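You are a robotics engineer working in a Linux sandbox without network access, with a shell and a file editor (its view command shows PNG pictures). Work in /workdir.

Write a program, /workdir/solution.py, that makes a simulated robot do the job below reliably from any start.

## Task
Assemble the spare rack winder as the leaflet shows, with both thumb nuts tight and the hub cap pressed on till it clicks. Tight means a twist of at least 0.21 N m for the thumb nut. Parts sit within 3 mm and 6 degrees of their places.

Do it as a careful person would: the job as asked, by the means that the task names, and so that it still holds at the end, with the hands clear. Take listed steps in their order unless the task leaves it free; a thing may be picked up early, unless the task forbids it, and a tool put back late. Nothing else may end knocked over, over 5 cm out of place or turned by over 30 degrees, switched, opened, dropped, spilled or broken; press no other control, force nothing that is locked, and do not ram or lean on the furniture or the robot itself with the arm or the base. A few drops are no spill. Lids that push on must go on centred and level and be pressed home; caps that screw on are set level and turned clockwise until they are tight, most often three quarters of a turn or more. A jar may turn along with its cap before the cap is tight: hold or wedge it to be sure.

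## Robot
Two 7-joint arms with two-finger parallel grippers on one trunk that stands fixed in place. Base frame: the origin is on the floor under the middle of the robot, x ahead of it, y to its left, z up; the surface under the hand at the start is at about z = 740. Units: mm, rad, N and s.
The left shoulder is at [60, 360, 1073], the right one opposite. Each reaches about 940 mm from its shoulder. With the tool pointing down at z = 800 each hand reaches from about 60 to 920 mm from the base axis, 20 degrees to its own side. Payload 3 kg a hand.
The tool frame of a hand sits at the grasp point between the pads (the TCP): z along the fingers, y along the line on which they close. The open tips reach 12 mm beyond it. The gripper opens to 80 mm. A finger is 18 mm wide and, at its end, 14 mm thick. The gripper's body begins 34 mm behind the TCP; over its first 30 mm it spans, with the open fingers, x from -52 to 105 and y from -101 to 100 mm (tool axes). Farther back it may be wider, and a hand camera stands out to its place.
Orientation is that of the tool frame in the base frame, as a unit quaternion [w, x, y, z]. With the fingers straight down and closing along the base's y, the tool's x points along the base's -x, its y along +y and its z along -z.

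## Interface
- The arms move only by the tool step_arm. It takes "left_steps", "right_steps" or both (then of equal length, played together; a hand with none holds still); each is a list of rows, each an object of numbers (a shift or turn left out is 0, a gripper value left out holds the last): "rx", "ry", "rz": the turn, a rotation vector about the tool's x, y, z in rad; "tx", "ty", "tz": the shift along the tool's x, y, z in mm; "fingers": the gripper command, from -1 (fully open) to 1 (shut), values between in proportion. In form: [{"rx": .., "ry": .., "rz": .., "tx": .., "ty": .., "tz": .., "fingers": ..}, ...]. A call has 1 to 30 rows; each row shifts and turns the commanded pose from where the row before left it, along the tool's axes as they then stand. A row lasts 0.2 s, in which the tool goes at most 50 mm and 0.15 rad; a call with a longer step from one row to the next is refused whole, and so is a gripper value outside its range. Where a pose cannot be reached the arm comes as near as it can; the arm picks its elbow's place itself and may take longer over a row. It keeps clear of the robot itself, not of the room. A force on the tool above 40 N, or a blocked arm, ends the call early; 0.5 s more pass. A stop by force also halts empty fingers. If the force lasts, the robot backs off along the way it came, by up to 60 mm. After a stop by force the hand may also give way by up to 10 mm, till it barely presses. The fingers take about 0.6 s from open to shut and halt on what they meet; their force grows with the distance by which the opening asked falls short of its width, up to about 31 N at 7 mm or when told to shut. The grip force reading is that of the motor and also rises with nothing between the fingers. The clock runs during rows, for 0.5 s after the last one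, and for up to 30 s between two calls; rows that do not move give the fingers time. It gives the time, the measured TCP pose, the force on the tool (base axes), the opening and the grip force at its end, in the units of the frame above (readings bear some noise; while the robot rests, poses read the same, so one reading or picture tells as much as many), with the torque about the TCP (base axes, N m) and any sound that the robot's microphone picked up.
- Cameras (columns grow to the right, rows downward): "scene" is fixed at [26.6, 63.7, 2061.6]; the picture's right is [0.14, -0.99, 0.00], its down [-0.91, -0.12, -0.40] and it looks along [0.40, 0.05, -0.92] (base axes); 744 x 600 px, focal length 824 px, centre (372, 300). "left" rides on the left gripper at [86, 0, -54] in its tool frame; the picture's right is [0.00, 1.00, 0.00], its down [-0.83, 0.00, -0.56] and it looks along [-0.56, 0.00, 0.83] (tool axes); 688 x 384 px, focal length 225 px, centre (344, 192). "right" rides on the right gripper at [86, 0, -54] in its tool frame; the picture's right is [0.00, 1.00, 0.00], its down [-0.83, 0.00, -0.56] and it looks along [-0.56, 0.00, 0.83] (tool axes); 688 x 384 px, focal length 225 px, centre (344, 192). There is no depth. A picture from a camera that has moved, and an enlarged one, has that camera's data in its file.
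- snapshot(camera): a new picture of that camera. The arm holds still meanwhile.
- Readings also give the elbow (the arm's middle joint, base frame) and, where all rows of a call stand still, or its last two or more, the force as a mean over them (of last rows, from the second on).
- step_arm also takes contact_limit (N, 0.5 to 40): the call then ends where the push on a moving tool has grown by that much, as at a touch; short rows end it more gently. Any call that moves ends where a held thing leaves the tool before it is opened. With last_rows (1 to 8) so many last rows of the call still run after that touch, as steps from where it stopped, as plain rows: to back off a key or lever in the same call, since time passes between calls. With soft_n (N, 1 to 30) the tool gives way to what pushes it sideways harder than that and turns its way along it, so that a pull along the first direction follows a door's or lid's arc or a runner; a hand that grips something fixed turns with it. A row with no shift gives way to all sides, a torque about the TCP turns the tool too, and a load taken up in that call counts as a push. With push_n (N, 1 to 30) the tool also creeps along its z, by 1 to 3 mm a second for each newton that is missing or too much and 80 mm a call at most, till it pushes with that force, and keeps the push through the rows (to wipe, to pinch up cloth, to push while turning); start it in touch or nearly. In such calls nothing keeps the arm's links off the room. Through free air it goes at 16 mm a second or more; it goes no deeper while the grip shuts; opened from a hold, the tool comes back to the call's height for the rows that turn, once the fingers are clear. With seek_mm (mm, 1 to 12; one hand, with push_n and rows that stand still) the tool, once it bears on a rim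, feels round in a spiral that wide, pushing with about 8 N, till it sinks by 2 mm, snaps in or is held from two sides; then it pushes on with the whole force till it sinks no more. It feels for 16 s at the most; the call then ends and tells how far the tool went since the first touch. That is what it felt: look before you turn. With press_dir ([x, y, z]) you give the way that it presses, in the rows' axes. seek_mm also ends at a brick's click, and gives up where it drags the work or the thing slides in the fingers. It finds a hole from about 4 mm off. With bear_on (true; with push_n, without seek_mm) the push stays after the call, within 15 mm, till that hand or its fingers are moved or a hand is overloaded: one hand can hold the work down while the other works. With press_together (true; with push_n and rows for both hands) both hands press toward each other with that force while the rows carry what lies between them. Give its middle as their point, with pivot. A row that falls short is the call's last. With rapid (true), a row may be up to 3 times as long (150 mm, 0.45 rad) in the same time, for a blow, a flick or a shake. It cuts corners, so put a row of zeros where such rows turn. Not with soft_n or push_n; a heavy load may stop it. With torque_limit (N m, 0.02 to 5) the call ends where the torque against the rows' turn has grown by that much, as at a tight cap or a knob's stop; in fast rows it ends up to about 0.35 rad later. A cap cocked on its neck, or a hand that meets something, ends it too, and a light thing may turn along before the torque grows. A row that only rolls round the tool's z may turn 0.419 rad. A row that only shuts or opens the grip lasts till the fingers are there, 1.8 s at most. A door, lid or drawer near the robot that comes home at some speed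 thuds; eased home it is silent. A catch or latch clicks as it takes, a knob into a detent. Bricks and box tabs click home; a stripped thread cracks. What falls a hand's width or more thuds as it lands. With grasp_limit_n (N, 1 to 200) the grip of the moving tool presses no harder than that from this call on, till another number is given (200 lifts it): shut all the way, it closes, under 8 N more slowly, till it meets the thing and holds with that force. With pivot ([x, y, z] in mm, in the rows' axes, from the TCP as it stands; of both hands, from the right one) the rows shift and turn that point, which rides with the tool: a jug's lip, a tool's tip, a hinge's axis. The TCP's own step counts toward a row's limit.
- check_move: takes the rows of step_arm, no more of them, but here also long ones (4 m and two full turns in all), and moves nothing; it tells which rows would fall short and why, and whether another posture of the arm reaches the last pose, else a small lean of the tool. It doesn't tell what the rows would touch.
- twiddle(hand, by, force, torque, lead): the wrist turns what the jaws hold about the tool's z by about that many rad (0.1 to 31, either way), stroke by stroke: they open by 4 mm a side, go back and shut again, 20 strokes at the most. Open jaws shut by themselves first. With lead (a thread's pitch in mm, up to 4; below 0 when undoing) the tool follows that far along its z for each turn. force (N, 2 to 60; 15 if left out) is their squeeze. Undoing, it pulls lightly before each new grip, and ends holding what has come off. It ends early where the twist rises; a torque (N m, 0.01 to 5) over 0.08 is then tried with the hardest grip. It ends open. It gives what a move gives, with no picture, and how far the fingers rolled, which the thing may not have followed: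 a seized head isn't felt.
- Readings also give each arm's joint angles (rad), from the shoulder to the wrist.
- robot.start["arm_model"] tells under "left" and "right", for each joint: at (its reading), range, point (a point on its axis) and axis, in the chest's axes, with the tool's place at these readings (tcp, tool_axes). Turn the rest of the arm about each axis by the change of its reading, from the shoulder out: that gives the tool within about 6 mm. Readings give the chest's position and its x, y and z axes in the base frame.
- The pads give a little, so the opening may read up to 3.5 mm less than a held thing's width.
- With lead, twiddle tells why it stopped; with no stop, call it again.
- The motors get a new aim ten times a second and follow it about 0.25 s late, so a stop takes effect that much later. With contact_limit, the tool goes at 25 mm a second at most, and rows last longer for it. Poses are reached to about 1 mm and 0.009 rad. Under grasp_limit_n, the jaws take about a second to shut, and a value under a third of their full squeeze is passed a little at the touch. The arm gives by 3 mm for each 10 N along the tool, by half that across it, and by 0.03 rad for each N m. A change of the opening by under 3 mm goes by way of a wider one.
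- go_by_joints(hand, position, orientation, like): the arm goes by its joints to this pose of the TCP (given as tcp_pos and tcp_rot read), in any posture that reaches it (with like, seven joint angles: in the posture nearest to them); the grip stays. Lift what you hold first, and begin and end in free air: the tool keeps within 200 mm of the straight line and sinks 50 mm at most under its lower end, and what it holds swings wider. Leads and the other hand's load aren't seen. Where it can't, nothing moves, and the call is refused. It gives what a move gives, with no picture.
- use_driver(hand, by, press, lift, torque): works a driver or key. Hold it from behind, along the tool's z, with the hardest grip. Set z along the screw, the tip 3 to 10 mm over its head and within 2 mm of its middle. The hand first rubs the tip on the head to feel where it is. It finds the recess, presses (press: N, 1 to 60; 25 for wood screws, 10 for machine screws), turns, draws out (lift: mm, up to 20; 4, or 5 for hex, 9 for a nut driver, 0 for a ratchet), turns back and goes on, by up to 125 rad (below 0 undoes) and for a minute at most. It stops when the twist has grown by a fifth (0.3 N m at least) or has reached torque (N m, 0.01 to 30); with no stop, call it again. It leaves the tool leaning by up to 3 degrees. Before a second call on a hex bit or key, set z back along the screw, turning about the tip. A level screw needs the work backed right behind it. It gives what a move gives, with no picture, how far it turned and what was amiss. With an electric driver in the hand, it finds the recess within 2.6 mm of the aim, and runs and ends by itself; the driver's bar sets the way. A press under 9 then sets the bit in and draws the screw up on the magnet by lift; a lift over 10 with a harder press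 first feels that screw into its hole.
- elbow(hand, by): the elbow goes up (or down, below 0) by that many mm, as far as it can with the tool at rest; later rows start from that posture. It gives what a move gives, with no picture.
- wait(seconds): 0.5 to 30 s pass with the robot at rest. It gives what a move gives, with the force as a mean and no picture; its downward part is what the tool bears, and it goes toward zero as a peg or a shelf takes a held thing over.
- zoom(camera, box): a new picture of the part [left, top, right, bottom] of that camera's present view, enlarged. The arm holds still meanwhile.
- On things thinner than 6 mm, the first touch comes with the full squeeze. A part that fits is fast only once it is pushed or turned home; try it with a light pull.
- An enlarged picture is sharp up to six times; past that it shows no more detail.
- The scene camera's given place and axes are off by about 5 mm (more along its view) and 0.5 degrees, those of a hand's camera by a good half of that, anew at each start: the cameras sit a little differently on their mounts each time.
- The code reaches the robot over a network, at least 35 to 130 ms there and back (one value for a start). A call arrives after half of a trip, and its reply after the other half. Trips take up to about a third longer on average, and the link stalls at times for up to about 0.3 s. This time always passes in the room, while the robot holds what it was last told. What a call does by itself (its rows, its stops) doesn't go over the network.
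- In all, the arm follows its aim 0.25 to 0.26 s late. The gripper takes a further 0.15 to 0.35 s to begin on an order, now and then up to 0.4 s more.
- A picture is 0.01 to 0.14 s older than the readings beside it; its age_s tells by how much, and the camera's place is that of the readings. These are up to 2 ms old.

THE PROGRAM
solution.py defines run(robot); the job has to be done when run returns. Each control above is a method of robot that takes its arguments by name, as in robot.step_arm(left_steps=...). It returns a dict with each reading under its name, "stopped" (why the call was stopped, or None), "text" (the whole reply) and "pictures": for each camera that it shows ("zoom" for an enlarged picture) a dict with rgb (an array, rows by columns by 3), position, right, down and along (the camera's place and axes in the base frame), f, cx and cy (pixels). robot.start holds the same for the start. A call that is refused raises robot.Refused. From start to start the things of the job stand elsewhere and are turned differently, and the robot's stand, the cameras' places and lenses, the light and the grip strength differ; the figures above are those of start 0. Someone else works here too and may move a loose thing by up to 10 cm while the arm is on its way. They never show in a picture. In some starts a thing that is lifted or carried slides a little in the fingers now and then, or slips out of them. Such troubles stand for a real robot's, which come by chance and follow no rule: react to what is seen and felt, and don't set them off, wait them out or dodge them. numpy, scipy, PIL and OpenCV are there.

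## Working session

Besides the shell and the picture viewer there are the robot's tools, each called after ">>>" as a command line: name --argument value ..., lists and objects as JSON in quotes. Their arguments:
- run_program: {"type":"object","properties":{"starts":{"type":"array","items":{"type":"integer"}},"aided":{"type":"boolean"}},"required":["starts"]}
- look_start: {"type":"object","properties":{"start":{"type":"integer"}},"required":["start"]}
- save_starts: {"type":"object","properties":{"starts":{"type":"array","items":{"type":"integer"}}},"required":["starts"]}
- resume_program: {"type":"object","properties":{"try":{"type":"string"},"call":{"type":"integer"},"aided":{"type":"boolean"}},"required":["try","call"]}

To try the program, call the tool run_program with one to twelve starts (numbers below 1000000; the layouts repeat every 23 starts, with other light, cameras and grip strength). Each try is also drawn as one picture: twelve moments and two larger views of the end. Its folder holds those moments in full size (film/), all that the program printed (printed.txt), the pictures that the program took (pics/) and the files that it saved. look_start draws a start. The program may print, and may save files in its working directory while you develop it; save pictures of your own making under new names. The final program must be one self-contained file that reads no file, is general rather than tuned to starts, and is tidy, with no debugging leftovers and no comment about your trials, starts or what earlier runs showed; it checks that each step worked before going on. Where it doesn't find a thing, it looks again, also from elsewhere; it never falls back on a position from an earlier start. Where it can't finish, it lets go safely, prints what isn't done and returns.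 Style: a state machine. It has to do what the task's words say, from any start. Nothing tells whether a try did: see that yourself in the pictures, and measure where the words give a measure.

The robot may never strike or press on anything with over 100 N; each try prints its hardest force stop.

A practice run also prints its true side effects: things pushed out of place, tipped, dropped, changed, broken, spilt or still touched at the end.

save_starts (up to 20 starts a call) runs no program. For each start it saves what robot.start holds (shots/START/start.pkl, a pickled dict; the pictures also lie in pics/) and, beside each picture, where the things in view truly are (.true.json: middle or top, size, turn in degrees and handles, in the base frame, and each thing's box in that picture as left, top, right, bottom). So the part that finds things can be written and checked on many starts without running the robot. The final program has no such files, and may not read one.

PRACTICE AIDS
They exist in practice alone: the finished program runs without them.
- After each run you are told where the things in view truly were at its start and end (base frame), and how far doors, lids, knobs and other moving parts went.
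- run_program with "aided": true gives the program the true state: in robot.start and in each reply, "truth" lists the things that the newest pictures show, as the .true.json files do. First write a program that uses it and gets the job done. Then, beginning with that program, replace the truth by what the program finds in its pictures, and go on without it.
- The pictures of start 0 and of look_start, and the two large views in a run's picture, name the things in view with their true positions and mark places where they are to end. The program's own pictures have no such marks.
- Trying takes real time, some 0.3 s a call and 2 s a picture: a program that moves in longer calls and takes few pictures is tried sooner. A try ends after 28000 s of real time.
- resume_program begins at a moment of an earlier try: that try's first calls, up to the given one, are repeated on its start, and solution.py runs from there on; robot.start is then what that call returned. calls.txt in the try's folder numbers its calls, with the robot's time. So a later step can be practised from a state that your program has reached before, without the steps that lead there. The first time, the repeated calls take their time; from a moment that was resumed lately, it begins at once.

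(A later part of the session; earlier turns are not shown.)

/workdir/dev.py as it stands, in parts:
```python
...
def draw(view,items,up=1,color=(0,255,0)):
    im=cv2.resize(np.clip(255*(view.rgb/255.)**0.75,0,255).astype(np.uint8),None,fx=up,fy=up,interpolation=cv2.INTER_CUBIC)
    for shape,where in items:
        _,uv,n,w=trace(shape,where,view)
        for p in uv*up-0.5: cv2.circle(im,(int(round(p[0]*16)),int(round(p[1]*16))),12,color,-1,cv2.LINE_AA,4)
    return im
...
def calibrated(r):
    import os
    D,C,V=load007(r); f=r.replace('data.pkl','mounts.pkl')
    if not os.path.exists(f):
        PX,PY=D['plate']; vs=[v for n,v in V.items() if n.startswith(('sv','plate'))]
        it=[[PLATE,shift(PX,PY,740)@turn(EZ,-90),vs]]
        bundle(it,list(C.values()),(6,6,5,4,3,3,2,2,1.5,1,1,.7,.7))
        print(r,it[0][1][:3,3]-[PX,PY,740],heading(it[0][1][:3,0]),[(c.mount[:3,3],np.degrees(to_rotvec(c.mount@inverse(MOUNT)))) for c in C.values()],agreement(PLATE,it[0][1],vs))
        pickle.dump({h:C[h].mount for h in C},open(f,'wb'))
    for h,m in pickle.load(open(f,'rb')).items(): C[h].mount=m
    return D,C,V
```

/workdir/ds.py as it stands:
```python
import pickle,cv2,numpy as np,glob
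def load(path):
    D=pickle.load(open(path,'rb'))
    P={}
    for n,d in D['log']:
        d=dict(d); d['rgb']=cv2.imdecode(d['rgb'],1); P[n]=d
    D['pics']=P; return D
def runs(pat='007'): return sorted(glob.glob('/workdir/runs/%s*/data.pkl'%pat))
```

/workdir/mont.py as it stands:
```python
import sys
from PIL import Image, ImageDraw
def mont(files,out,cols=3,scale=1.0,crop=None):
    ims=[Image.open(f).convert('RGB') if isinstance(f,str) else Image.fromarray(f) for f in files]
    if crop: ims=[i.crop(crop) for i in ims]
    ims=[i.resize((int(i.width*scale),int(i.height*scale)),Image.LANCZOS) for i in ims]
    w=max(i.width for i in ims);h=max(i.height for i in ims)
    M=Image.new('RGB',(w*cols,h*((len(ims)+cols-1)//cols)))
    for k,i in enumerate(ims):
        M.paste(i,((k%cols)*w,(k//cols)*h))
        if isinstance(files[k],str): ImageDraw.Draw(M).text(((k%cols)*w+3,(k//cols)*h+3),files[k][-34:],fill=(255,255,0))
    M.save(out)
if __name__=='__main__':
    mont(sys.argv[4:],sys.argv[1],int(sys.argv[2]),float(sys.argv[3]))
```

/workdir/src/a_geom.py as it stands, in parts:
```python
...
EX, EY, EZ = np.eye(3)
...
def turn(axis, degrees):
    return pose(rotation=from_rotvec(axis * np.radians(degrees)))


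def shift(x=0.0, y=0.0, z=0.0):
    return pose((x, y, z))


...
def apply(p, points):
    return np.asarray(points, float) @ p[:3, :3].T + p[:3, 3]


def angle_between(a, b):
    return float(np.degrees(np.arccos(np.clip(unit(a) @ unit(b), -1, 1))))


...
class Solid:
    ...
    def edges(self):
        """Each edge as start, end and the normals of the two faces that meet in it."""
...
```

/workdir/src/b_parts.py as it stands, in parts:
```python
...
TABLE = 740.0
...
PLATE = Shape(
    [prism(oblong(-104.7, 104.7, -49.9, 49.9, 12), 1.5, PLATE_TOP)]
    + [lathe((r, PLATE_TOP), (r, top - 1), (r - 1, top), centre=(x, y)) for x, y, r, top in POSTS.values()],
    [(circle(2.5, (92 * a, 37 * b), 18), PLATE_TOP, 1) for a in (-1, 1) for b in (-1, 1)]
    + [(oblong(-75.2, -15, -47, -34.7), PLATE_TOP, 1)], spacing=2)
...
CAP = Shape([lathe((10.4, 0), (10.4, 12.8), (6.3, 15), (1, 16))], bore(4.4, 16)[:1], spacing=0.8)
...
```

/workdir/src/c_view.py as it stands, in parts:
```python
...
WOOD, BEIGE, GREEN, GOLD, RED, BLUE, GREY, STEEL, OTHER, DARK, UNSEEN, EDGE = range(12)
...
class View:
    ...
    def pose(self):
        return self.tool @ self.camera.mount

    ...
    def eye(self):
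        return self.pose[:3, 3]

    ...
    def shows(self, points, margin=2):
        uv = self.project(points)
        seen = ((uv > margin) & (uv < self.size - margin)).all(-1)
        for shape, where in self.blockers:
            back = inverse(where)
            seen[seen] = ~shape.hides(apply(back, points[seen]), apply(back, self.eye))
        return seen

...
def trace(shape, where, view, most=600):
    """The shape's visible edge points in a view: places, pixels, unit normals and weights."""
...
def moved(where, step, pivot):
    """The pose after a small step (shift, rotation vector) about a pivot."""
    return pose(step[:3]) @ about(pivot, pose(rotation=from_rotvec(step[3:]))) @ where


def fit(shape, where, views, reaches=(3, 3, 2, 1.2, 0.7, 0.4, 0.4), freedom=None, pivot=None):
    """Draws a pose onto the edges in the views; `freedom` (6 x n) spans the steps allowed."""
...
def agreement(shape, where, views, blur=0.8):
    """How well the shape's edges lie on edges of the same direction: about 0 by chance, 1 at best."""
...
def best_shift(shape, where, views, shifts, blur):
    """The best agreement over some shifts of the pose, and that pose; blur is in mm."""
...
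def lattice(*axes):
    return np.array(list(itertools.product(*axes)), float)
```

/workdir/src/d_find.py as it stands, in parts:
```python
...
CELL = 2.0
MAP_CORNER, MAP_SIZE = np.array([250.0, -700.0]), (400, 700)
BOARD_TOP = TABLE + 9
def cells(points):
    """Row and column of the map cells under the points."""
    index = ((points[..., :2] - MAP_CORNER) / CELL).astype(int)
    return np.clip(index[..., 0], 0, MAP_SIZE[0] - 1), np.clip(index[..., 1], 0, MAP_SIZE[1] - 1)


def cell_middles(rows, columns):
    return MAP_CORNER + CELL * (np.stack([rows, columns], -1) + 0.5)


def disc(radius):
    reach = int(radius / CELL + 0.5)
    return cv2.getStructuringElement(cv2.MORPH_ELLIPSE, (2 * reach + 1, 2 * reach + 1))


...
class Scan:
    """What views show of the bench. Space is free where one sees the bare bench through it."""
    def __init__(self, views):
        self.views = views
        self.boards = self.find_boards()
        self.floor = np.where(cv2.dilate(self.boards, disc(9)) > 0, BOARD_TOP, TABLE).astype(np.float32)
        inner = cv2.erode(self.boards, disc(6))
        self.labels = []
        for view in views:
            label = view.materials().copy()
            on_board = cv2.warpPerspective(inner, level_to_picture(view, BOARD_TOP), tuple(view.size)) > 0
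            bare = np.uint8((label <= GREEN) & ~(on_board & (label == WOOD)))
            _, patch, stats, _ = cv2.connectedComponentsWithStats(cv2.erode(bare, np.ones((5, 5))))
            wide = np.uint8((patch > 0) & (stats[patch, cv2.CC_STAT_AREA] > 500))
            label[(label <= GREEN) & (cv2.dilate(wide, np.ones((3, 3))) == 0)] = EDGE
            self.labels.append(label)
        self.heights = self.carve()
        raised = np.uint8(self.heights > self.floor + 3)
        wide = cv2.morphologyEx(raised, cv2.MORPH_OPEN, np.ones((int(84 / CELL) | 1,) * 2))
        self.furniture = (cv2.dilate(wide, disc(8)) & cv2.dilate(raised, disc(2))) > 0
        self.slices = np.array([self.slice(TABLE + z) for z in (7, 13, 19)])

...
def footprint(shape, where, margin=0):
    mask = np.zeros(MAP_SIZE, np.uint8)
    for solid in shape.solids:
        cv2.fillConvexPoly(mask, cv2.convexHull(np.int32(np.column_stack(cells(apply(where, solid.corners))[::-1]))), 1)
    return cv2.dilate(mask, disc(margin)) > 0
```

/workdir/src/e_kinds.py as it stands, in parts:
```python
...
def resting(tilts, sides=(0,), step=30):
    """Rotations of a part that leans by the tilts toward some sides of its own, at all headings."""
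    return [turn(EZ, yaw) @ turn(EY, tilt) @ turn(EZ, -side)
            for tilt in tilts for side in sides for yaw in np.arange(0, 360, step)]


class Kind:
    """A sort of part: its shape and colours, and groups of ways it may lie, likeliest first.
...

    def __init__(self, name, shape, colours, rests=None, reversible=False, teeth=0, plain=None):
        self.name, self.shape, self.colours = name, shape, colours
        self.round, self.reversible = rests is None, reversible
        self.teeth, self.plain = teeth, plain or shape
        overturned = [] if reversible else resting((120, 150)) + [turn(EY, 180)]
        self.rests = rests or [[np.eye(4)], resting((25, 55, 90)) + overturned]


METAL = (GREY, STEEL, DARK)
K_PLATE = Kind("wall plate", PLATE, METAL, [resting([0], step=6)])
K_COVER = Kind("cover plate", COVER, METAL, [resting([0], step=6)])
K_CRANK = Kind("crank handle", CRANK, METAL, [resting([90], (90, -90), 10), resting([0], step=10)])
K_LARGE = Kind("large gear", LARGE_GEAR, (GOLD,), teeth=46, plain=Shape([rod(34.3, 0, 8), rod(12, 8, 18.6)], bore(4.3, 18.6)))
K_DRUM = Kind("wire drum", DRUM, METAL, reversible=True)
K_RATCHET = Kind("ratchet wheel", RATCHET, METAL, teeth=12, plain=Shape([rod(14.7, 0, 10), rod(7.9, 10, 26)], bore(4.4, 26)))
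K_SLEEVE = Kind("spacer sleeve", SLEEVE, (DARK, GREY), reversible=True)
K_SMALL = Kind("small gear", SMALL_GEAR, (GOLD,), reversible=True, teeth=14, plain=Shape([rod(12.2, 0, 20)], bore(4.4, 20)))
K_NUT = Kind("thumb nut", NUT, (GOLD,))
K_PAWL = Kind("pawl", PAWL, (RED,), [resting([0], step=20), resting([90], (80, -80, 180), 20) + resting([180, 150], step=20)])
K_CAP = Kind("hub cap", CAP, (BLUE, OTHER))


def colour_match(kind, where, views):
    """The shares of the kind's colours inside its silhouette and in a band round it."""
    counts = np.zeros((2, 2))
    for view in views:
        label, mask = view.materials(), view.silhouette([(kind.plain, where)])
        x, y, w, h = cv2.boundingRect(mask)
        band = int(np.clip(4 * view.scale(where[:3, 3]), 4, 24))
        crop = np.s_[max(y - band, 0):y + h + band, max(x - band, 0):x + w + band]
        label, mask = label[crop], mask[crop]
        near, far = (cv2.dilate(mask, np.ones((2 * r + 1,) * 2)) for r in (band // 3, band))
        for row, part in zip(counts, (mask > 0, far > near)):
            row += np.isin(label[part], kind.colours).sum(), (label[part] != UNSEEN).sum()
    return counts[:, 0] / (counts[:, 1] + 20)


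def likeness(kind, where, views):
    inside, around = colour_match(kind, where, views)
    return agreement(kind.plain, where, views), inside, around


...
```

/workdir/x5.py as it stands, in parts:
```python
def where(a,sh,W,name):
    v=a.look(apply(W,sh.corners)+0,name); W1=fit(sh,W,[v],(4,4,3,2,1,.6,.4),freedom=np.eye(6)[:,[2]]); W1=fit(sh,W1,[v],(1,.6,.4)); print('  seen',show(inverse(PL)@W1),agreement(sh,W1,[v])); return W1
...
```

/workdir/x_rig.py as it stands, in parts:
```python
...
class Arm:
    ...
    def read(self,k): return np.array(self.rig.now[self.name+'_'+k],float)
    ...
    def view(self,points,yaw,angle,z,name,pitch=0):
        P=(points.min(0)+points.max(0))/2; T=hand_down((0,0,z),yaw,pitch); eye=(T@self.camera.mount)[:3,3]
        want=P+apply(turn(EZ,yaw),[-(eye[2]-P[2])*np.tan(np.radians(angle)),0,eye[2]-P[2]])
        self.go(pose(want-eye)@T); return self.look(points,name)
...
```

View /workdir/v/m.png

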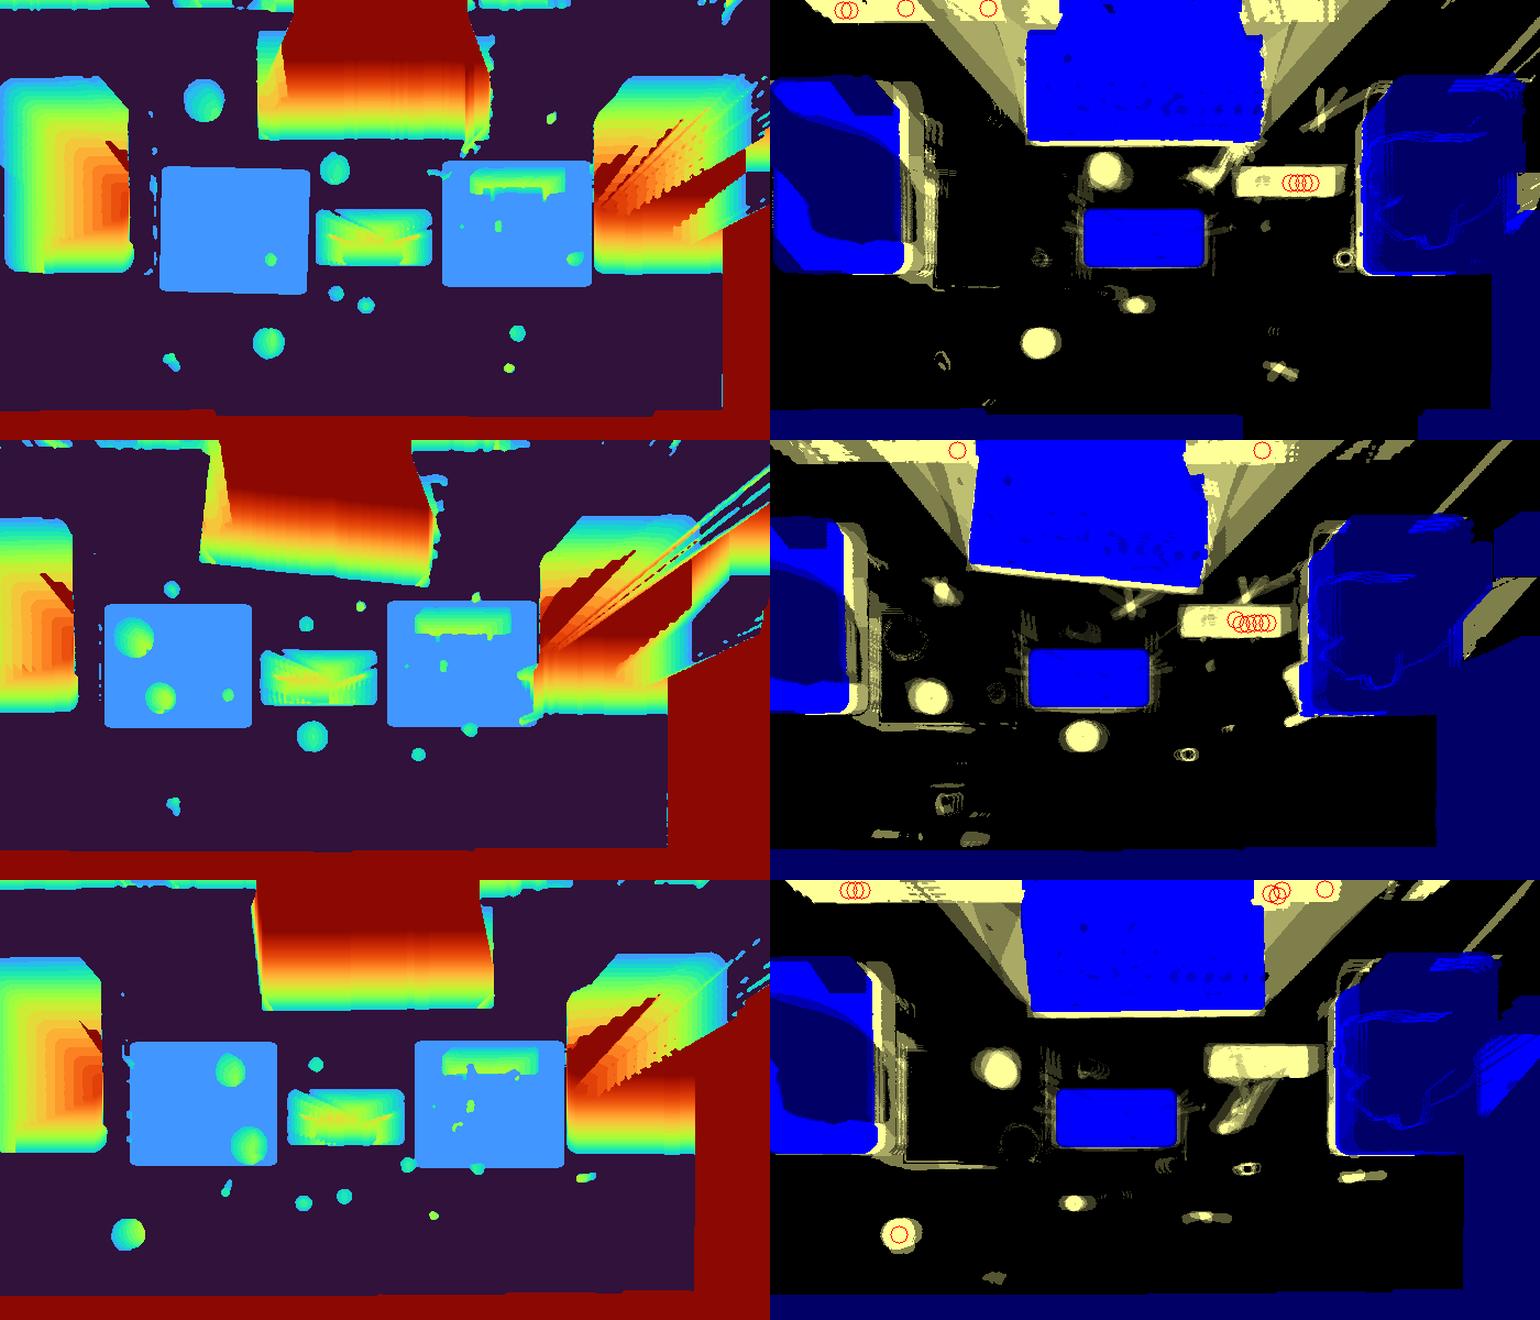

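```bash
cd /workdir; export OMP_NUM_THREADS=1; python3 - <<'EOF'
s=open('src/e_kinds.py').read()
s=s[:s.index("def likeness(")]
s=s.replace("reversible=False, teeth=0, plain=None):","reversible=False, teeth=0, plain=None, span=10):").replace("self.teeth, self.plain = teeth, plain or shape","self.teeth, self.plain, self.span = teeth, plain or shape, span")
s=s.replace("PLATE, METAL, [resting([0], step=6)])","PLATE, METAL, [resting([0], step=6)], span=30)").replace("COVER, METAL, [resting([0], step=6)])","COVER, METAL, [resting([0], step=6)], span=30)").replace("resting([0], step=10)])","resting([0], step=10)], span=45)")
s=s.replace("def colour_match(kind, where, views):\n    \"\"\"The shares of the kind's colours inside its silhouette and in a band round it.\"\"\"","def colour_match(kind, where, views):\n    \"\"\"The share of the kind's colours inside its silhouette, less that in a band round it.\"\"\"")
s=s.replace("    return counts[:, 0] / (counts[:, 1] + 20)\n","    inside, around = counts[:, 0] / (counts[:, 1] + 20)\n    return inside - around\n")
s+='''class Thing:
    """A part at a pose. Its likeness is about 0.4 by chance and above 1 for a clear sighting."""

    def __init__(self, kind, where, likeness=0.0):
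        self.kind, self.where, self.likeness = kind, where, likeness

    @property
    def centre(self):
        return apply(self.where, self.kind.shape.centre)

    @property
    def corners(self):
        return apply(self.where, self.kind.shape.corners)

    @property
    def body(self):
        return self.kind.plain, self.where


def judge(kind, where, views):
    return Thing(kind, where, agreement(kind.plain, where, views) + 0.5 * colour_match(kind, where, views))


def likeliest(things):
    return max(things, key=lambda thing: thing.likeness)


def search(kind, rotations, spot, views, span, count):
    """The few poses of the kind near a spot on the bench that best match the edges there."""
    step = 2.5 if span < 20 else 5
    across = np.arange(-span, span + 1, step)
    shifts = lattice(across, across, np.arange(TABLE - spot[2], BOARD_TOP + 9 - spot[2], 1.8 * step))
    found = []
    for rotation in rotations:
        centre, lowest = apply(rotation, kind.shape.centre), apply(rotation, kind.shape.corners)[:, 2].min()
        start = shift(*(spot[:2] - centre[:2]), spot[2] - lowest) @ rotation
        found.append(best_shift(kind.plain, start, views, shifts, 0.55 * step))
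    return [where for _, where in sorted(found, key=lambda entry: -entry[0])[:count]]


def spots(kind, scan, taken):
    """Places where the kind's colours gather, densest first."""
    share = scan.share(kind.colours) ** 2 * ~taken * np.where(scan.fringe, 0.6, 1)
    size = np.ptp(kind.shape.corners, axis=0)
    blur = (0.2 * size[0] if size[0] > 150 else 0.3 * size[1]) / CELL
    density = cv2.GaussianBlur(share, (0, 0), blur)
    rows, columns = np.nonzero((density == ndimage.maximum_filter(density, int(3 * blur) | 1)) & (density > 0.15))
    found = []
    for k in np.argsort(-density[rows, columns]):
        spot = np.append(cell_middles(rows[k], columns[k]), scan.floor[rows[k], columns[k]])
        if all(np.linalg.norm(spot - other) > 1.3 * kind.span for other in found):
            found.append(spot)
    return found[:10]


def nearest_views(views, point, count):
    seeing = [view for view in views if view.shows(point + lattice((-12, 12), (-12, 12), [10]), 6).sum() >= 3]
    return sorted(seeing, key=lambda view: np.linalg.norm(view.eye - point))[:count]


def sightings(kind, rotations, scan, taken):
    """The best match of the kind at each of its spots."""
    for spot in spots(kind, scan, taken):
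        views = nearest_views(scan.views, spot, 4)
        if len(views) >= 2:
            starts = search(kind, rotations, spot, views[:3], kind.span, 2 if kind.round else 4)
            yield likeliest(judge(kind, fit(kind.plain, w, views, (5, 4, 3, 2, 2, 1.5)), views) for w in starts)


def recognise(wanted, scan, taken):
    """Finds the wanted kinds (a list with repeats) outside the taken cells."""
    wanted, found, doubtful = sorted(wanted, key=lambda kind: -kind.shape.radius), [], []

    def accept(thing):
        nonlocal taken
        if thing.kind in wanted and not taken[cells(thing.centre)]:
            wanted.remove(thing.kind)
            found.append(thing)
            taken = taken | footprint(*thing.body, 5)

    for group in (0, 1):
        for kind in sorted(dict.fromkeys(wanted), key=lambda kind: kind is K_CRANK):
            for thing in sightings(kind, kind.rests[group], scan, taken) if group < len(kind.rests) else ():
                accept(thing) if thing.likeness > (1.1 if kind is K_NUT else 0.9) else doubtful.append(thing)
                if kind not in wanted:
                    break
    for thing in sorted(doubtful, key=lambda thing: -thing.likeness):
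        if thing.likeness > 0.6:
            accept(thing)
    return found
'''
open('src/e_kinds.py','w').write(s)
s=open('src/d_find.py').read()
s=s.replace('''        self.slices = np.array''','''        self.fringe = cv2.dilate(wide, disc(16)) > 0
        self.slices = np.array''')
s=s.replace('''def disc(radius):''','''def out_of_reach():
    middles = cell_middles(*np.indices(MAP_SIZE))
    return np.hypot(middles[..., 0] - 60, np.abs(middles[..., 1]) - 360) > 915


def disc(radius):''')
open('src/d_find.py','w').write(s)
EOF
cat > c7.py <<'EOF'
from dev import *
ALL=[K_COVER,K_LARGE,K_DRUM,K_DRUM,K_CRANK,K_PAWL,K_CAP,K_NUT,K_NUT,K_SMALL,K_RATCHET,K_SLEEVE,K_SLEEVE]
for i in sys.argv[1:]:
    D,C,V=calibrated(ds.runs()[int(i)]); sv=[v for n,v in V.items() if n.startswith('sv')]
    t=time.time(); S=Scan(sv); PX,PY=D['plate']; taken=footprint(PLATE,shift(PX,PY,740)@turn(EZ,-90),4)|S.furniture|out_of_reach()
    F=recognise(ALL,S,taken); out=[]
    for f in F:
        tr=[t_ for t_ in D['truth'] if t_['name']==f.kind.name]
        e=min([(np.linalg.norm(f.centre-t_['centre']),t_['tilt']) for t_ in tr] or [(999,0)]); ti=angle_between(f.where[:3,2],EZ)
        out.append('%s %.2f%s'%(f.kind.name.replace(' ','')[:7],f.likeness,'(e%.0f t%.0f/%d)'%(e[0],ti,e[1]) if e[0]>3 or abs(ti-e[1])>12 else ''))
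    miss=list(ALL); [miss.remove(f.kind) for f in F]
    print(i,'%.0fs'%(time.time()-t),', '.join(out),'MISS',[k.name for k in miss])
    pickle.dump([(f.kind.name,f.where) for f in F],open(ds.runs()[int(i)].replace('data.pkl','found.pkl'),'wb'))
EOF
python3 c7.py 0 1 2 3 4 5 > /tmp/a.txt & python3 c7.py 6 7 8 9 10 11 > /tmp/b.txt; wait; cat /tmp/a.txt /tmp/b.txt
```

```text
0 25s coverpl 0.98(e8 t2/0), largege 1.09, wiredru 1.25, wiredru 1.31, spacers 1.23, spacers 1.07, ratchet 1.01, pawl 1.18, smallge 1.11(e466 t2/0), thumbnu 1.20, hubcap 1.30, thumbnu 0.92(e133 t8/0), crankha 0.80 MISS []
1 31s coverpl 1.13(e4 t2/0), wiredru 1.28, wiredru 1.31, spacers 0.99, spacers 1.20, pawl 1.15, smallge 0.96(e569 t6/0), thumbnu 1.28, hubcap 1.20, largege 1.15, thumbnu 0.89(e251 t4/0), ratchet 0.86, crankha 0.75(e4 t88/92) MISS []
2 38s coverpl 1.07, largege 1.08, wiredru 1.33, wiredru 1.20, spacers 0.91, spacers 1.16, ratchet 0.93, pawl 1.08, smallge 1.15(e315 t8/0), thumbnu 1.25, hubcap 1.25, thumbnu 0.96(e317 t13/0), crankha 0.72 MISS []
3 40s coverpl 1.06(e6 t2/0), largege 1.06, wiredru 1.15, wiredru 1.21, spacers 1.09, ratchet 1.01, pawl 1.10, smallge 1.11(e506 t14/0), thumbnu 1.28, spacers 1.05(e6 t15/0), thumbnu 0.90(e267 t57/0), crankha 0.88, hubcap 0.73(e9 t168/146) MISS []
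4 8s coverpl 1.11, largege 0.94, wiredru 1.32, wiredru 1.34, spacers 1.08, spacers 1.08, ratchet 1.03, pawl 1.05, smallge 1.13(e481 t7/0), thumbnu 1.26, hubcap 1.19, crankha 0.97, thumbnu 1.01(e300 t16/0) MISS []
5 8s coverpl 1.11(e4 t2/0), largege 0.94, wiredru 1.25, wiredru 1.32, spacers 1.21, ratchet 0.92, pawl 1.11, smallge 1.16(e513 t7/0), thumbnu 1.23, hubcap 1.09, crankha 0.99, spacers 1.16, thumbnu 0.97(e249 t11/0) MISS []
6 28s coverpl 1.13, largege 1.15, wiredru 1.26, wiredru 1.27, spacers 1.20, spacers 1.17, ratchet 1.01, smallge 1.14(e286 t10/0), thumbnu 1.26, hubcap 1.21, pawl 1.12, thumbnu 0.92(e243 t10/0), crankha 0.88 MISS []
7 24s coverpl 1.13, largege 1.05, wiredru 1.34, wiredru 1.29, spacers 1.05, spacers 0.93, ratchet 0.95, pawl 1.14, smallge 1.12(e192 t7/0), hubcap 1.17, thumbnu 1.07(e2 t59/46), thumbnu 1.06(e192 t8/0), crankha 0.88 MISS []
8 28s coverpl 1.17, largege 1.09, wiredru 1.33, wiredru 1.31, spacers 1.22, ratchet 0.99, pawl 1.12, smallge 1.20(e501 t7/0), thumbnu 1.23, hubcap 1.21, spacers 1.20, crankha 0.99, thumbnu 0.92(e404 t55/0) MISS []
9 34s coverpl 0.99(e4 t3/0), largege 1.07, wiredru 1.32, wiredru 1.25, spacers 1.14(e3 t4/0), spacers 1.19, ratchet 1.05, pawl 1.15, smallge 1.09(e248 t8/0), thumbnu 1.28, hubcap 0.96(e4 t17/88), thumbnu 0.94(e246 t174/0), crankha 0.84 MISS []
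10 9s coverpl 1.11(e6 t4/0), largege 1.02, wiredru 1.34, wiredru 1.32, spacers 1.18, spacers 1.14, ratchet 0.90, pawl 1.06, smallge 1.14(e522 t10/0), hubcap 1.22, crankha 0.95, thumbnu 0.95(e524 t8/0), thumbnu 0.85 MISS []
11 17s coverpl 0.93(e11 t7/0), largege 1.01, wiredru 1.32, wiredru 1.33, spacers 1.13, spacers 1.19, ratchet 0.94, smallge 1.13(e341 t7/30), thumbnu 1.27, hubcap 1.16, crankha 1.01, pawl 1.07, thumbnu 0.83(e286 t7/0) MISS []
```

```bash
cd /workdir; export OMP_NUM_THREADS=1; python3 - <<'EOF'
s=open('src/e_kinds.py').read()
s=s.replace("np.arange(TABLE - spot[2], BOARD_TOP + 9 - spot[2], 1.8 * step)","np.arange(TABLE, BOARD_TOP + 10, 1.8 * step) - spot[2]")
s=s.replace("    wanted, found, doubtful = sorted(wanted, key=lambda kind: -kind.shape.radius), [], []\n","    wanted, found, doubtful = list(wanted), [], []\n")
s=s.replace("for kind in sorted(dict.fromkeys(wanted), key=lambda kind: kind is K_CRANK):","for kind in [kind for kind in SEARCH_ORDER if kind in wanted]:")
s=s.replace('''K_CAP = Kind("hub cap", CAP, (BLUE, OTHER))
''','''K_CAP = Kind("hub cap", CAP, (BLUE, OTHER))
SEARCH_ORDER = [K_PLATE, K_COVER, K_LARGE, K_DRUM, K_PAWL, K_CAP, K_NUT, K_SMALL, K_RATCHET, K_SLEEVE, K_CRANK]
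''')
s+='''

def sharpen(kind, where, views, freedom=None):
    """Fits a nearly right pose closely, with the teeth in step where there are any."""
    if kind.teeth:
        spins = np.linspace(0, 360 / kind.teeth, 8, endpoint=False)
        where = max((where @ turn(EZ, a) for a in spins), key=lambda w: agreement(kind.shape, w, views, 2))
    return fit(kind.shape, where, views, (1.2, 1, 0.7, 0.5, 0.4), freedom)


def examine(kind, guess, floor, views):
    """The likeliest pose of the kind where close views show something like the guess."""
    spot = np.append(guess.centre[:2], floor)
    starts = [guess.where] if guess.kind is kind else []
    for rotations in kind.rests:
        starts += search(kind, rotations, spot, views, 7.5, 1 if len(rotations) == 1 else 5)
    things = [judge(kind, fit(kind.plain, w, views, (4, 3, 3, 2, 2, 1.2)), views) for w in starts]
    things.sort(key=lambda thing: -thing.likeness)
    out=[]
    for thing in things[:3]:
        w = sharpen(kind, thing.where, views)
        out.append(Thing(kind, w, agreement(kind.shape, w, views, 1.5) + 0.5 * colour_match(kind, w, views)))
    examine.all=things
    return likeliest(out)
'''
open('src/e_kinds.py','w').write(s)
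EOF
python3 c7.py 0 1 2 3 4 5 > /tmp/a.txt & python3 c7.py 6 7 8 9 10 11 > /tmp/b.txt; wait; cat /tmp/a.txt /tmp/b.txt | grep -o "^[0-9]* [0-9]*s\|[a-z]* [0-9.]*([^)]*)\|MISS.*" | tr '\n' ' '; echo
cat > c8.py <<'EOF'
from dev import *
KN={k.name:k for k in SEARCH_ORDER}
ims=[]
for i in sys.argv[2:]:
    r=ds.runs()[int(i)]; D,C,V=calibrated(r); F=[Thing(KN[n],w) for n,w in pickle.load(open(r.replace('data.pkl','found.pkl'),'rb'))]
    for k,t in enumerate(D['truth']):
        vs=[v for n,v in V.items() if n.startswith('%s%d_'%(t['name'].replace(' ','_'),k))]
        if not vs: continue
        g=min(F,key=lambda f:np.linalg.norm(f.centre-t['centre'])); kind=KN[t['name']]; t0=time.time()
        th=examine(kind,g,740,vs); t1=time.time()-t0; ti=angle_between(th.where[:3,2],EZ)
        rival=[a.likeness for a in examine.all if angle_between(a.where[:3,2],th.where[:3,2])>30 and not(kind.reversible and angle_between(a.where[:3,2],th.where[:3,2])>150)]
        top=examine.all[0].likeness
        alt={K_NUT:K_SMALL,K_SMALL:K_NUT}.get(kind)
        print(i,'%-13s %.1fs L%.2f plain %.2f rival %.2f e%.1f t%.0f/%d'%(kind.name,t1,th.likeness,top,max(rival or [0]),np.linalg.norm(th.centre-t['centre']),ti,t['tilt']),'ALT %.2f'%examine(alt,g,740,vs).likeness if alt else '')
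        if t['tilt']>5: ims.append(draw(vs[1],[(kind.shape,th.where)]))
mont(ims,sys.argv[1],5,0.55)
EOF
python3 c8.py v/m1.png 0 1 2 3 4 5 > /tmp/a.txt & python3 c8.py v/m2.png 6 7 8 9 10 11 > /tmp/b.txt; wait; cat /tmp/a.txt /tmp/b.txt | sort -k2,3 -s
```

```text
0 38s MISS [] 1 57s crankha 0.75(e4 t88/92) MISS [] 2 41s MISS [] 3 53s spacers 1.05(e6 t15/0) hubcap 0.73(e9 t168/146) MISS [] 4 8s MISS [] 5 10s MISS [] 6 41s MISS [] 7 45s smallge 0.92(e444 t10/0) thumbnu 1.06(e192 t8/0) MISS [] 8 32s MISS [] 9 43s hubcap 0.96(e4 t17/88) spacers 1.14(e3 t4/0) MISS [] 10 11s coverpl 1.11(e6 t4/0) MISS [] 11 22s MISS [] 
0 cover plate   1.8s L1.13 plain 1.23 rival 0.00 e2.2 t0/0 
2 cover plate   1.7s L1.01 plain 1.11 rival 0.00 e0.8 t0/0 
4 cover plate   1.8s L1.06 plain 1.16 rival 0.00 e1.9 t1/0 
6 cover plate   1.8s L1.07 plain 1.16 rival 0.00 e0.6 t0/0 
9 cover plate   1.4s L1.06 plain 1.15 rival 0.00 e2.0 t1/0 
11 cover plate   1.7s L1.17 plain 1.25 rival 0.00 e1.4 t1/0 
0 crank handle  2.6s L0.88 plain 0.97 rival 0.53 e0.9 t99/100 
1 crank handle  3.1s L0.85 plain 0.87 rival 0.31 e3.1 t93/92 
2 crank handle  2.5s L0.72 plain 0.81 rival 0.18 e0.3 t91/90 
3 crank handle  2.6s L0.91 plain 1.00 rival 0.38 e1.3 t90/90 
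4 crank handle  2.7s L0.92 plain 1.00 rival 0.43 e0.3 t89/90 
5 crank handle  2.8s L1.08 plain 1.16 rival 0.49 e1.4 t89/90 
6 crank handle  3.2s L0.90 plain 0.97 rival 0.39 e5.1 t88/90 
7 crank handle  2.9s L0.98 plain 1.05 rival 0.46 e0.6 t89/90 
8 crank handle  2.6s L0.88 plain 0.97 rival 0.28 e1.2 t1/0 
9 crank handle  2.5s L0.83 plain 0.90 rival 0.25 e1.4 t1/0 
10 crank handle  3.0s L0.93 plain 0.99 rival 0.44 e1.6 t89/90 
11 crank handle  2.6s L0.97 plain 1.04 rival 0.29 e0.5 t90/90 
0 hub cap       1.6s L1.22 plain 1.28 rival 1.13 e0.8 t1/0 
1 hub cap       1.6s L1.20 plain 1.24 rival 1.09 e1.2 t2/0 
3 hub cap       1.2s L1.15 plain 1.20 rival 1.18 e0.6 t147/146 
4 hub cap       1.4s L1.24 plain 1.28 rival 1.13 e0.7 t1/0 
5 hub cap       1.3s L1.26 plain 1.30 rival 0.90 e1.2 t0/0 
6 hub cap       1.3s L1.23 plain 1.27 rival 1.09 e0.3 t1/0 
9 hub cap       1.1s L1.06 plain 1.09 rival 0.99 e1.0 t82/88 
0 large gear    2.4s L0.63 plain 0.65 rival 0.30 e0.4 t1/0 
1 large gear    2.4s L0.71 plain 0.65 rival 0.50 e0.6 t17/16 
3 large gear    2.1s L0.70 plain 0.56 rival 0.00 e0.7 t1/0 
4 large gear    1.6s L0.67 plain 0.69 rival 0.49 e0.5 t10/10 
5 large gear    2.5s L0.71 plain 0.60 rival 0.45 e1.0 t2/0 
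7 large gear    2.1s L0.69 plain 0.61 rival 0.55 e1.2 t1/0 
8 large gear    2.1s L0.71 plain 0.68 rival 0.45 e0.4 t10/9 
6 pawl          2.1s L1.23 plain 1.29 rival 0.59 e1.1 t89/90 
0 pawl          2.3s L1.26 plain 1.31 rival 0.96 e0.4 t1/0 
2 pawl          2.3s L1.20 plain 1.27 rival 0.90 e1.1 t1/0 
8 pawl          2.3s L1.34 plain 1.39 rival 0.93 e0.6 t0/0 
10 pawl          2.3s L1.29 plain 1.34 rival 0.90 e0.4 t1/0 
11 pawl          2.5s L1.24 plain 1.28 rival 0.74 e0.7 t88/90 
7 ratchet wheel 1.8s L0.86 plain 0.81 rival 0.55 e1.3 t0/0 
10 ratchet wheel 1.8s L0.89 plain 0.81 rival 0.00 e0.5 t0/0 
0 small gear    1.7s L1.01 plain 0.57 rival 0.44 e0.2 t0/0 ALT 0.46
2 small gear    1.7s L1.07 plain 0.61 rival 0.38 e0.8 t0/0 ALT 0.46
4 small gear    1.8s L1.00 plain 0.60 rival 0.36 e0.2 t0/0 ALT 0.50
10 small gear    1.7s L1.02 plain 0.60 rival 0.49 e1.0 t0/0 ALT 0.50
11 small gear    1.9s L1.04 plain 0.55 rival 0.45 e1.1 t30/30 ALT 0.50
1 spacer sleeve 1.2s L1.12 plain 1.19 rival 0.46 e1.2 t0/0 
2 spacer sleeve 1.1s L0.96 plain 1.05 rival 0.43 e1.0 t1/0 
3 spacer sleeve 1.0s L1.09 plain 1.16 rival 0.41 e0.2 t0/0 
4 spacer sleeve 1.3s L1.18 plain 1.26 rival 0.47 e1.1 t0/0 
5 spacer sleeve 1.3s L1.25 plain 1.31 rival 0.51 e0.6 t90/90 
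8 spacer sleeve 1.0s L1.25 plain 1.31 rival 0.50 e0.7 t90/90 
9 spacer sleeve 1.0s L1.18 plain 1.25 rival 0.46 e1.8 t0/0 
2 thumb nut     1.4s L1.03 plain 1.05 rival 0.81 e1.8 t2/0 ALT 0.55
3 thumb nut     1.4s L1.15 plain 1.20 rival 0.88 e1.1 t1/0 ALT 0.54
5 thumb nut     1.6s L1.11 plain 1.15 rival 0.87 e0.4 t1/0 ALT 0.53
6 thumb nut     1.4s L1.10 plain 1.14 rival 0.00 e0.5 t1/0 ALT 0.52
7 thumb nut     1.5s L1.06 plain 1.09 rival 0.00 e0.5 t45/46 ALT 0.49
8 thumb nut     1.4s L1.13 plain 1.15 rival 0.85 e0.9 t14/12 ALT 0.51
9 thumb nut     1.4s L1.12 plain 1.16 rival 0.89 e0.8 t1/0 ALT 0.50
10 thumb nut     1.8s L1.03 plain 1.05 rival 0.78 e1.5 t91/90 ALT 0.50
11 thumb nut     1.4s L1.11 plain 1.14 rival 0.88 e0.6 t1/0 ALT 0.53
11 thumb nut     1.5s L1.12 plain 1.15 rival 0.92 e0.9 t1/0 ALT 0.51
1 wire drum     1.7s L1.17 plain 1.24 rival 0.00 e0.7 t18/17 
1 wire drum     1.5s L1.24 plain 1.29 rival 0.00 e0.5 t0/0 
3 wire drum     1.4s L1.06 plain 1.12 rival 0.00 e0.4 t16/14 
5 wire drum     1.7s L1.09 plain 1.14 rival 0.00 e0.6 t0/0 
6 wire drum     1.7s L1.08 plain 1.14 rival 0.00 e0.8 t0/0 
7 wire drum     1.7s L1.14 plain 1.18 rival 0.00 e1.2 t2/0 
7 wire drum     1.5s L1.24 plain 1.29 rival 0.00 e1.5 t1/0 
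8 wire drum     1.5s L1.15 plain 1.21 rival 0.00 e0.4 t0/0 
9 wire drum     1.5s L1.13 plain 1.20 rival 0.00 e0.6 t0/0 
10 wire drum     1.4s L1.25 plain 1.30 rival 0.00 e0.3 t1/0 
```

```bash
cd /workdir; export OMP_NUM_THREADS=1; cat > c9.py <<'EOF'
from dev import *
KN={k.name:k for k in SEARCH_ORDER}
ims=[]
for i,name in ((1,'crank handle'),(6,'crank handle'),(0,'large gear'),(3,'hub cap'),(9,'hub cap'),(0,'cover plate')):
    r=ds.runs()[int(i)]; D,C,V=calibrated(r); F=[Thing(KN[n],w) for n,w in pickle.load(open(r.replace('data.pkl','found.pkl'),'rb'))]
    for k,t in enumerate(D['truth']):
        if t['name']!=name: continue
        vs=[v for n,v in V.items() if n.startswith('%s%d_'%(t['name'].replace(' ','_'),k))]
        g=min(F,key=lambda f:np.linalg.norm(f.centre-t['centre'])); kind=KN[t['name']]
        th=examine(kind,g,740,vs); print(th.centre,t,vs[0].camera.mount[:3,3])
        ims+=[draw(v,[(kind.shape,th.where)]) for v in vs]
mont(ims,'v/m.png',4,0.72)
EOF
python3 c9.py
```

```text
[ 522.21 -290.56  757.1 ] {'name': 'crank handle', 'centre': [522.0, -291.0, 754.0], 'size': [99.0, 20.0, 70.0], 'yaw': 5.0, 'tilt': 92, 'foot_top_z': [737.0, 772.0]} [ 85.91  -5.11 -55.64]
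[ 621.45 -225.57  749.6 ] {'name': 'crank handle', 'centre': [619.0, -226.0, 754.0], 'size': [99.0, 20.0, 70.0], 'yaw': 36.0, 'tilt': 90, 'foot_top_z': [739.0, 769.0]} [ 85.91   1.81 -53.37]
[864.76 329.64 749.07] {'name': 'large gear', 'centre': [865.0, 330.0, 749.0], 'size': [65.0, 65.0, 19.0], 'yaw': -19.0, 'tilt': 0, 'foot_top_z': [740.0, 759.0]} [ 82.33   2.61 -54.79]
[ 495.43 -410.21  750.41] {'name': 'hub cap', 'centre': [495.0, -410.0, 750.0], 'size': [21.0, 21.0, 16.0], 'yaw': -93.0, 'tilt': 146, 'foot_top_z': [735.0, 764.0]} [ 81.34   0.02 -53.13]
[ 523.2  -168.05  749.95] {'name': 'hub cap', 'centre': [523.0, -169.0, 750.0], 'size': [21.0, 21.0, 16.0], 'yaw': 89.0, 'tilt': 88, 'foot_top_z': [736.0, 765.0]} [ 87.93   3.27 -56.29]
[ 713.94 -238.96  759.3 ] {'name': 'cover plate', 'centre': [713.0, -240.0, 761.0], 'size': [172.0, 44.0, 8.0], 'yaw': -90.0, 'tilt': 0, 'foot_top_z': [757.0, 765.0]} [ 89.08   1.38 -61.94]
```

View /workdir/v/m.png

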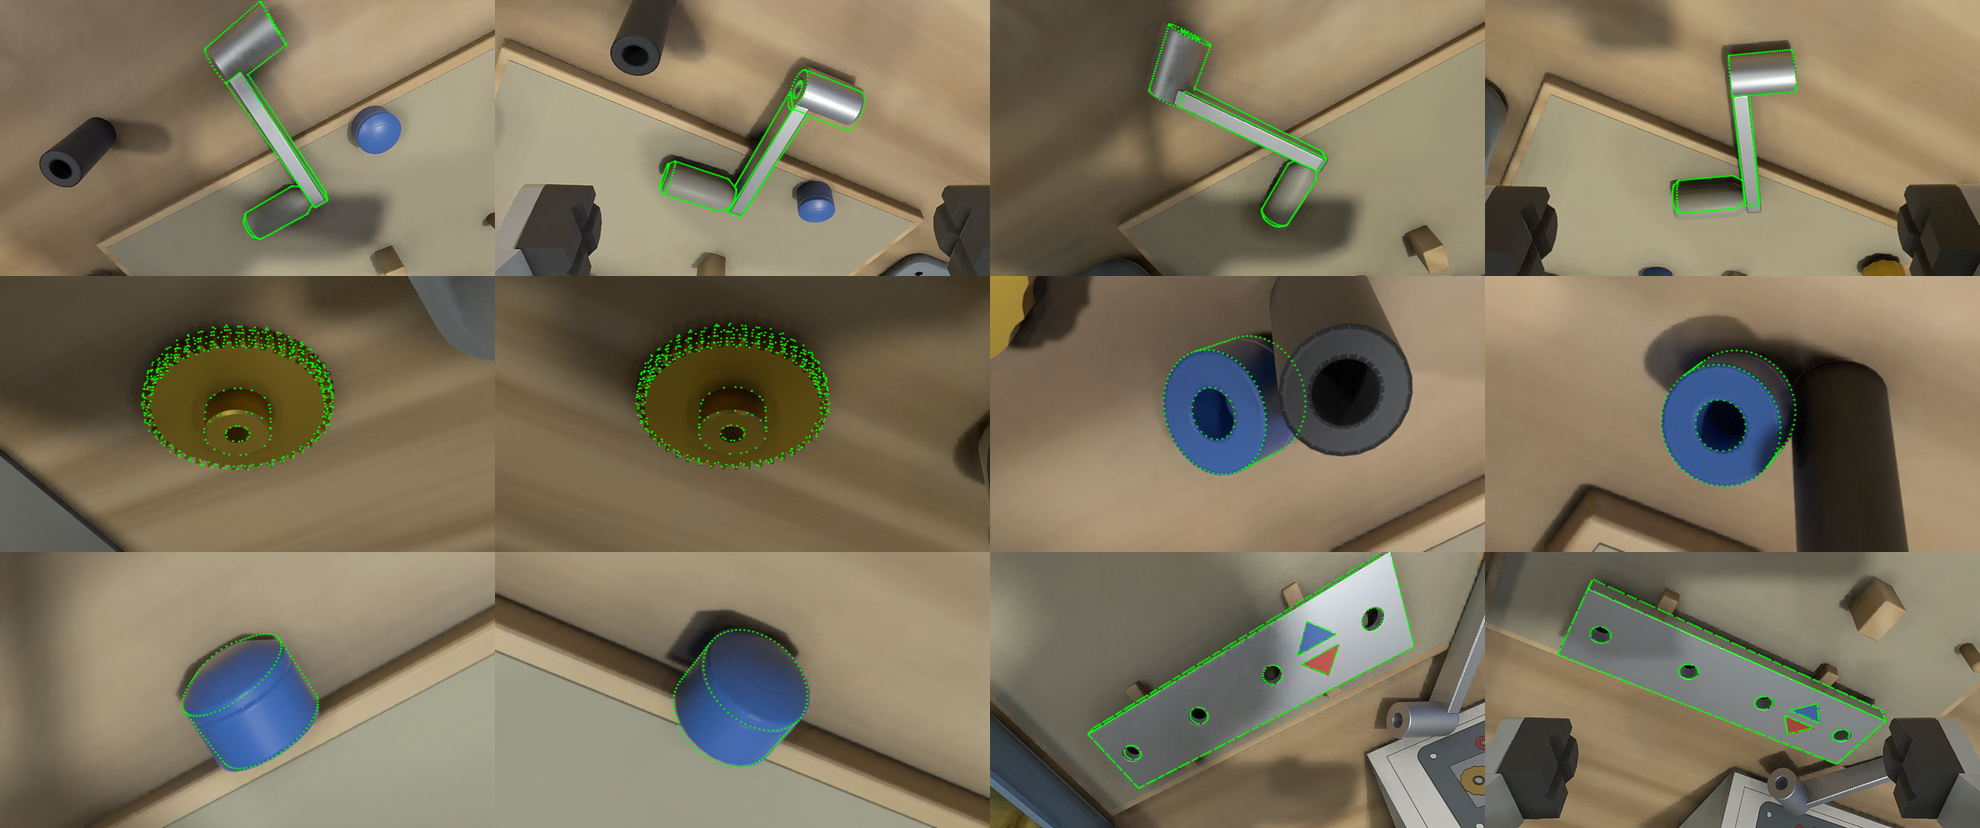

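```bash
cd /workdir; export OMP_NUM_THREADS=1; python3 - <<'EOF'
s=open('src/e_kinds.py').read()
s=s[:s.index("def examine(")]
s+='''def evidence(kind, where, views):
    """Likeness by the exact shape, with a bonus for a pose that accounts for more edges."""
    length = sum(trace(kind.shape, where, view)[3].sum() for view in views)
    return agreement(kind.shape, where, views, 1.5) + 0.5 * colour_match(kind, where, views) + 0.3 * np.log(length + 1)


def refine(kind, starts, views):
    """The best close fit from the starts, tried again from round it lest it has caught on a shadow."""
    def best(poses):
        return max((sharpen(kind, where, views) for where in poses), key=lambda where: evidence(kind, where, views))

    where = best(starts)
    nudges = np.vstack([np.eye(6)[2:5], -np.eye(6)[2:5]]) * [0, 0, 3.5, 0.09, 0.09, 0]
    pivot = apply(where, kind.shape.centre)
    where = best([where] + [fit(kind.plain, moved(where, nudge, pivot), views, (2, 2, 1.5)) for nudge in nudges])
    return Thing(kind, where, agreement(kind.shape, where, views, 1.5) + 0.5 * colour_match(kind, where, views))


def examine(kind, guess, floor, views):
    """The likeliest pose of the kind where close views show something like the guess."""
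    spot = np.append(guess.centre[:2], floor)
    starts = [guess.where] if guess.kind is kind else []
    for rotations in kind.rests:
        starts += search(kind, rotations, spot, views, 7.5, min(5, len(rotations)))
    things = [judge(kind, fit(kind.plain, where, views, (4, 3, 3, 2, 2, 1.2)), views) for where in starts]
    things.sort(key=lambda thing: -thing.likeness)
    examine.all=things
    return refine(kind, [thing.where for thing in things[:5]], views)
'''
s=s.replace("(1.1 if kind is K_NUT else 0.9)","{K_NUT: 1.1, K_CRANK: 0.7}.get(kind, 0.85)")
open('src/e_kinds.py','w').write(s)
s=open('c8.py').read()
s=s.replace("rival=[a.likeness for","rival=[evidence(kind,sharpen(kind,a.where,vs),vs)-evidence(kind,th.where,vs) for").replace("max(rival or [0])","max(rival or [-9])").replace("if not vs: continue","if not vs or not any(w in t['name'] for w in ('cap','crank','nut','cover')): continue").replace("if alt else ''","if 0 else ''")
open('c8.py','w').write(s)
EOF
python3 c8.py v/m1.png 0 1 2 3 4 5 > /tmp/a.txt & python3 c8.py v/m2.png 6 7 8 9 10 11 > /tmp/b.txt; wait; cat /tmp/a.txt /tmp/b.txt | sort -k2,3 -s
```

```text
0 cover plate   3.2s L1.14 plain 1.23 rival -9.00 e2.1 t1/0 
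2 cover plate   3.2s L1.01 plain 1.11 rival -9.00 e0.7 t1/0 
4 cover plate   3.3s L1.06 plain 1.16 rival -9.00 e1.8 t1/0 
6 cover plate   2.9s L1.07 plain 1.16 rival -9.00 e0.6 t0/0 
9 cover plate   2.7s L1.07 plain 1.15 rival -9.00 e2.0 t1/0 
11 cover plate   3.2s L1.17 plain 1.25 rival -9.00 e1.4 t1/0 
0 crank handle  4.4s L0.88 plain 0.97 rival -0.37 e0.9 t99/100 
1 crank handle  4.1s L0.91 plain 0.87 rival -0.62 e2.0 t92/92 
2 crank handle  4.8s L0.72 plain 0.81 rival -0.55 e0.3 t91/90 
3 crank handle  4.4s L0.92 plain 1.00 rival -0.55 e1.2 t90/90 
4 crank handle  4.1s L0.92 plain 1.00 rival -0.47 e0.3 t89/90 
5 crank handle  4.1s L1.08 plain 1.16 rival -0.62 e1.4 t89/90 
6 crank handle  4.2s L0.93 plain 0.97 rival -0.51 e2.7 t88/90 
7 crank handle  4.1s L0.98 plain 1.05 rival -0.54 e0.7 t89/90 
8 crank handle  4.7s L0.90 plain 0.97 rival -0.67 e1.0 t1/0 
9 crank handle  3.8s L0.83 plain 0.90 rival -0.55 e1.5 t1/0 
10 crank handle  3.8s L0.93 plain 0.99 rival -0.49 e1.6 t89/90 
11 crank handle  4.1s L0.96 plain 1.04 rival -0.71 e0.5 t90/90 
0 hub cap       2.3s L1.22 plain 1.28 rival -0.07 e0.8 t1/0 
1 hub cap       2.3s L1.20 plain 1.24 rival -0.08 e1.2 t3/0 
3 hub cap       2.5s L1.16 plain 1.20 rival -0.09 e0.6 t147/146 
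4 hub cap       2.0s L1.24 plain 1.28 rival -0.07 e0.7 t1/0 
5 hub cap       2.4s L1.26 plain 1.30 rival -0.23 e1.2 t0/0 
6 hub cap       2.1s L1.23 plain 1.27 rival -0.11 e0.3 t1/0 
9 hub cap       2.0s L1.07 plain 1.09 rival -0.04 e1.0 t82/88 
2 thumb nut     2.5s L1.03 plain 1.05 rival -0.22 e1.8 t1/0 
3 thumb nut     2.5s L1.15 plain 1.20 rival -0.17 e1.1 t1/0 
5 thumb nut     2.7s L1.11 plain 1.15 rival -0.14 e0.4 t1/0 
6 thumb nut     2.3s L1.10 plain 1.14 rival -9.00 e0.5 t1/0 
7 thumb nut     2.7s L1.06 plain 1.09 rival -9.00 e0.5 t45/46 
8 thumb nut     2.7s L1.13 plain 1.15 rival -0.28 e0.9 t13/12 
9 thumb nut     2.4s L1.12 plain 1.16 rival -0.13 e0.8 t1/0 
10 thumb nut     2.5s L1.03 plain 1.05 rival -0.26 e1.5 t91/90 
11 thumb nut     2.8s L1.11 plain 1.14 rival -0.14 e0.7 t1/0 
11 thumb nut     2.6s L1.12 plain 1.15 rival -0.22 e0.9 t1/0 
```

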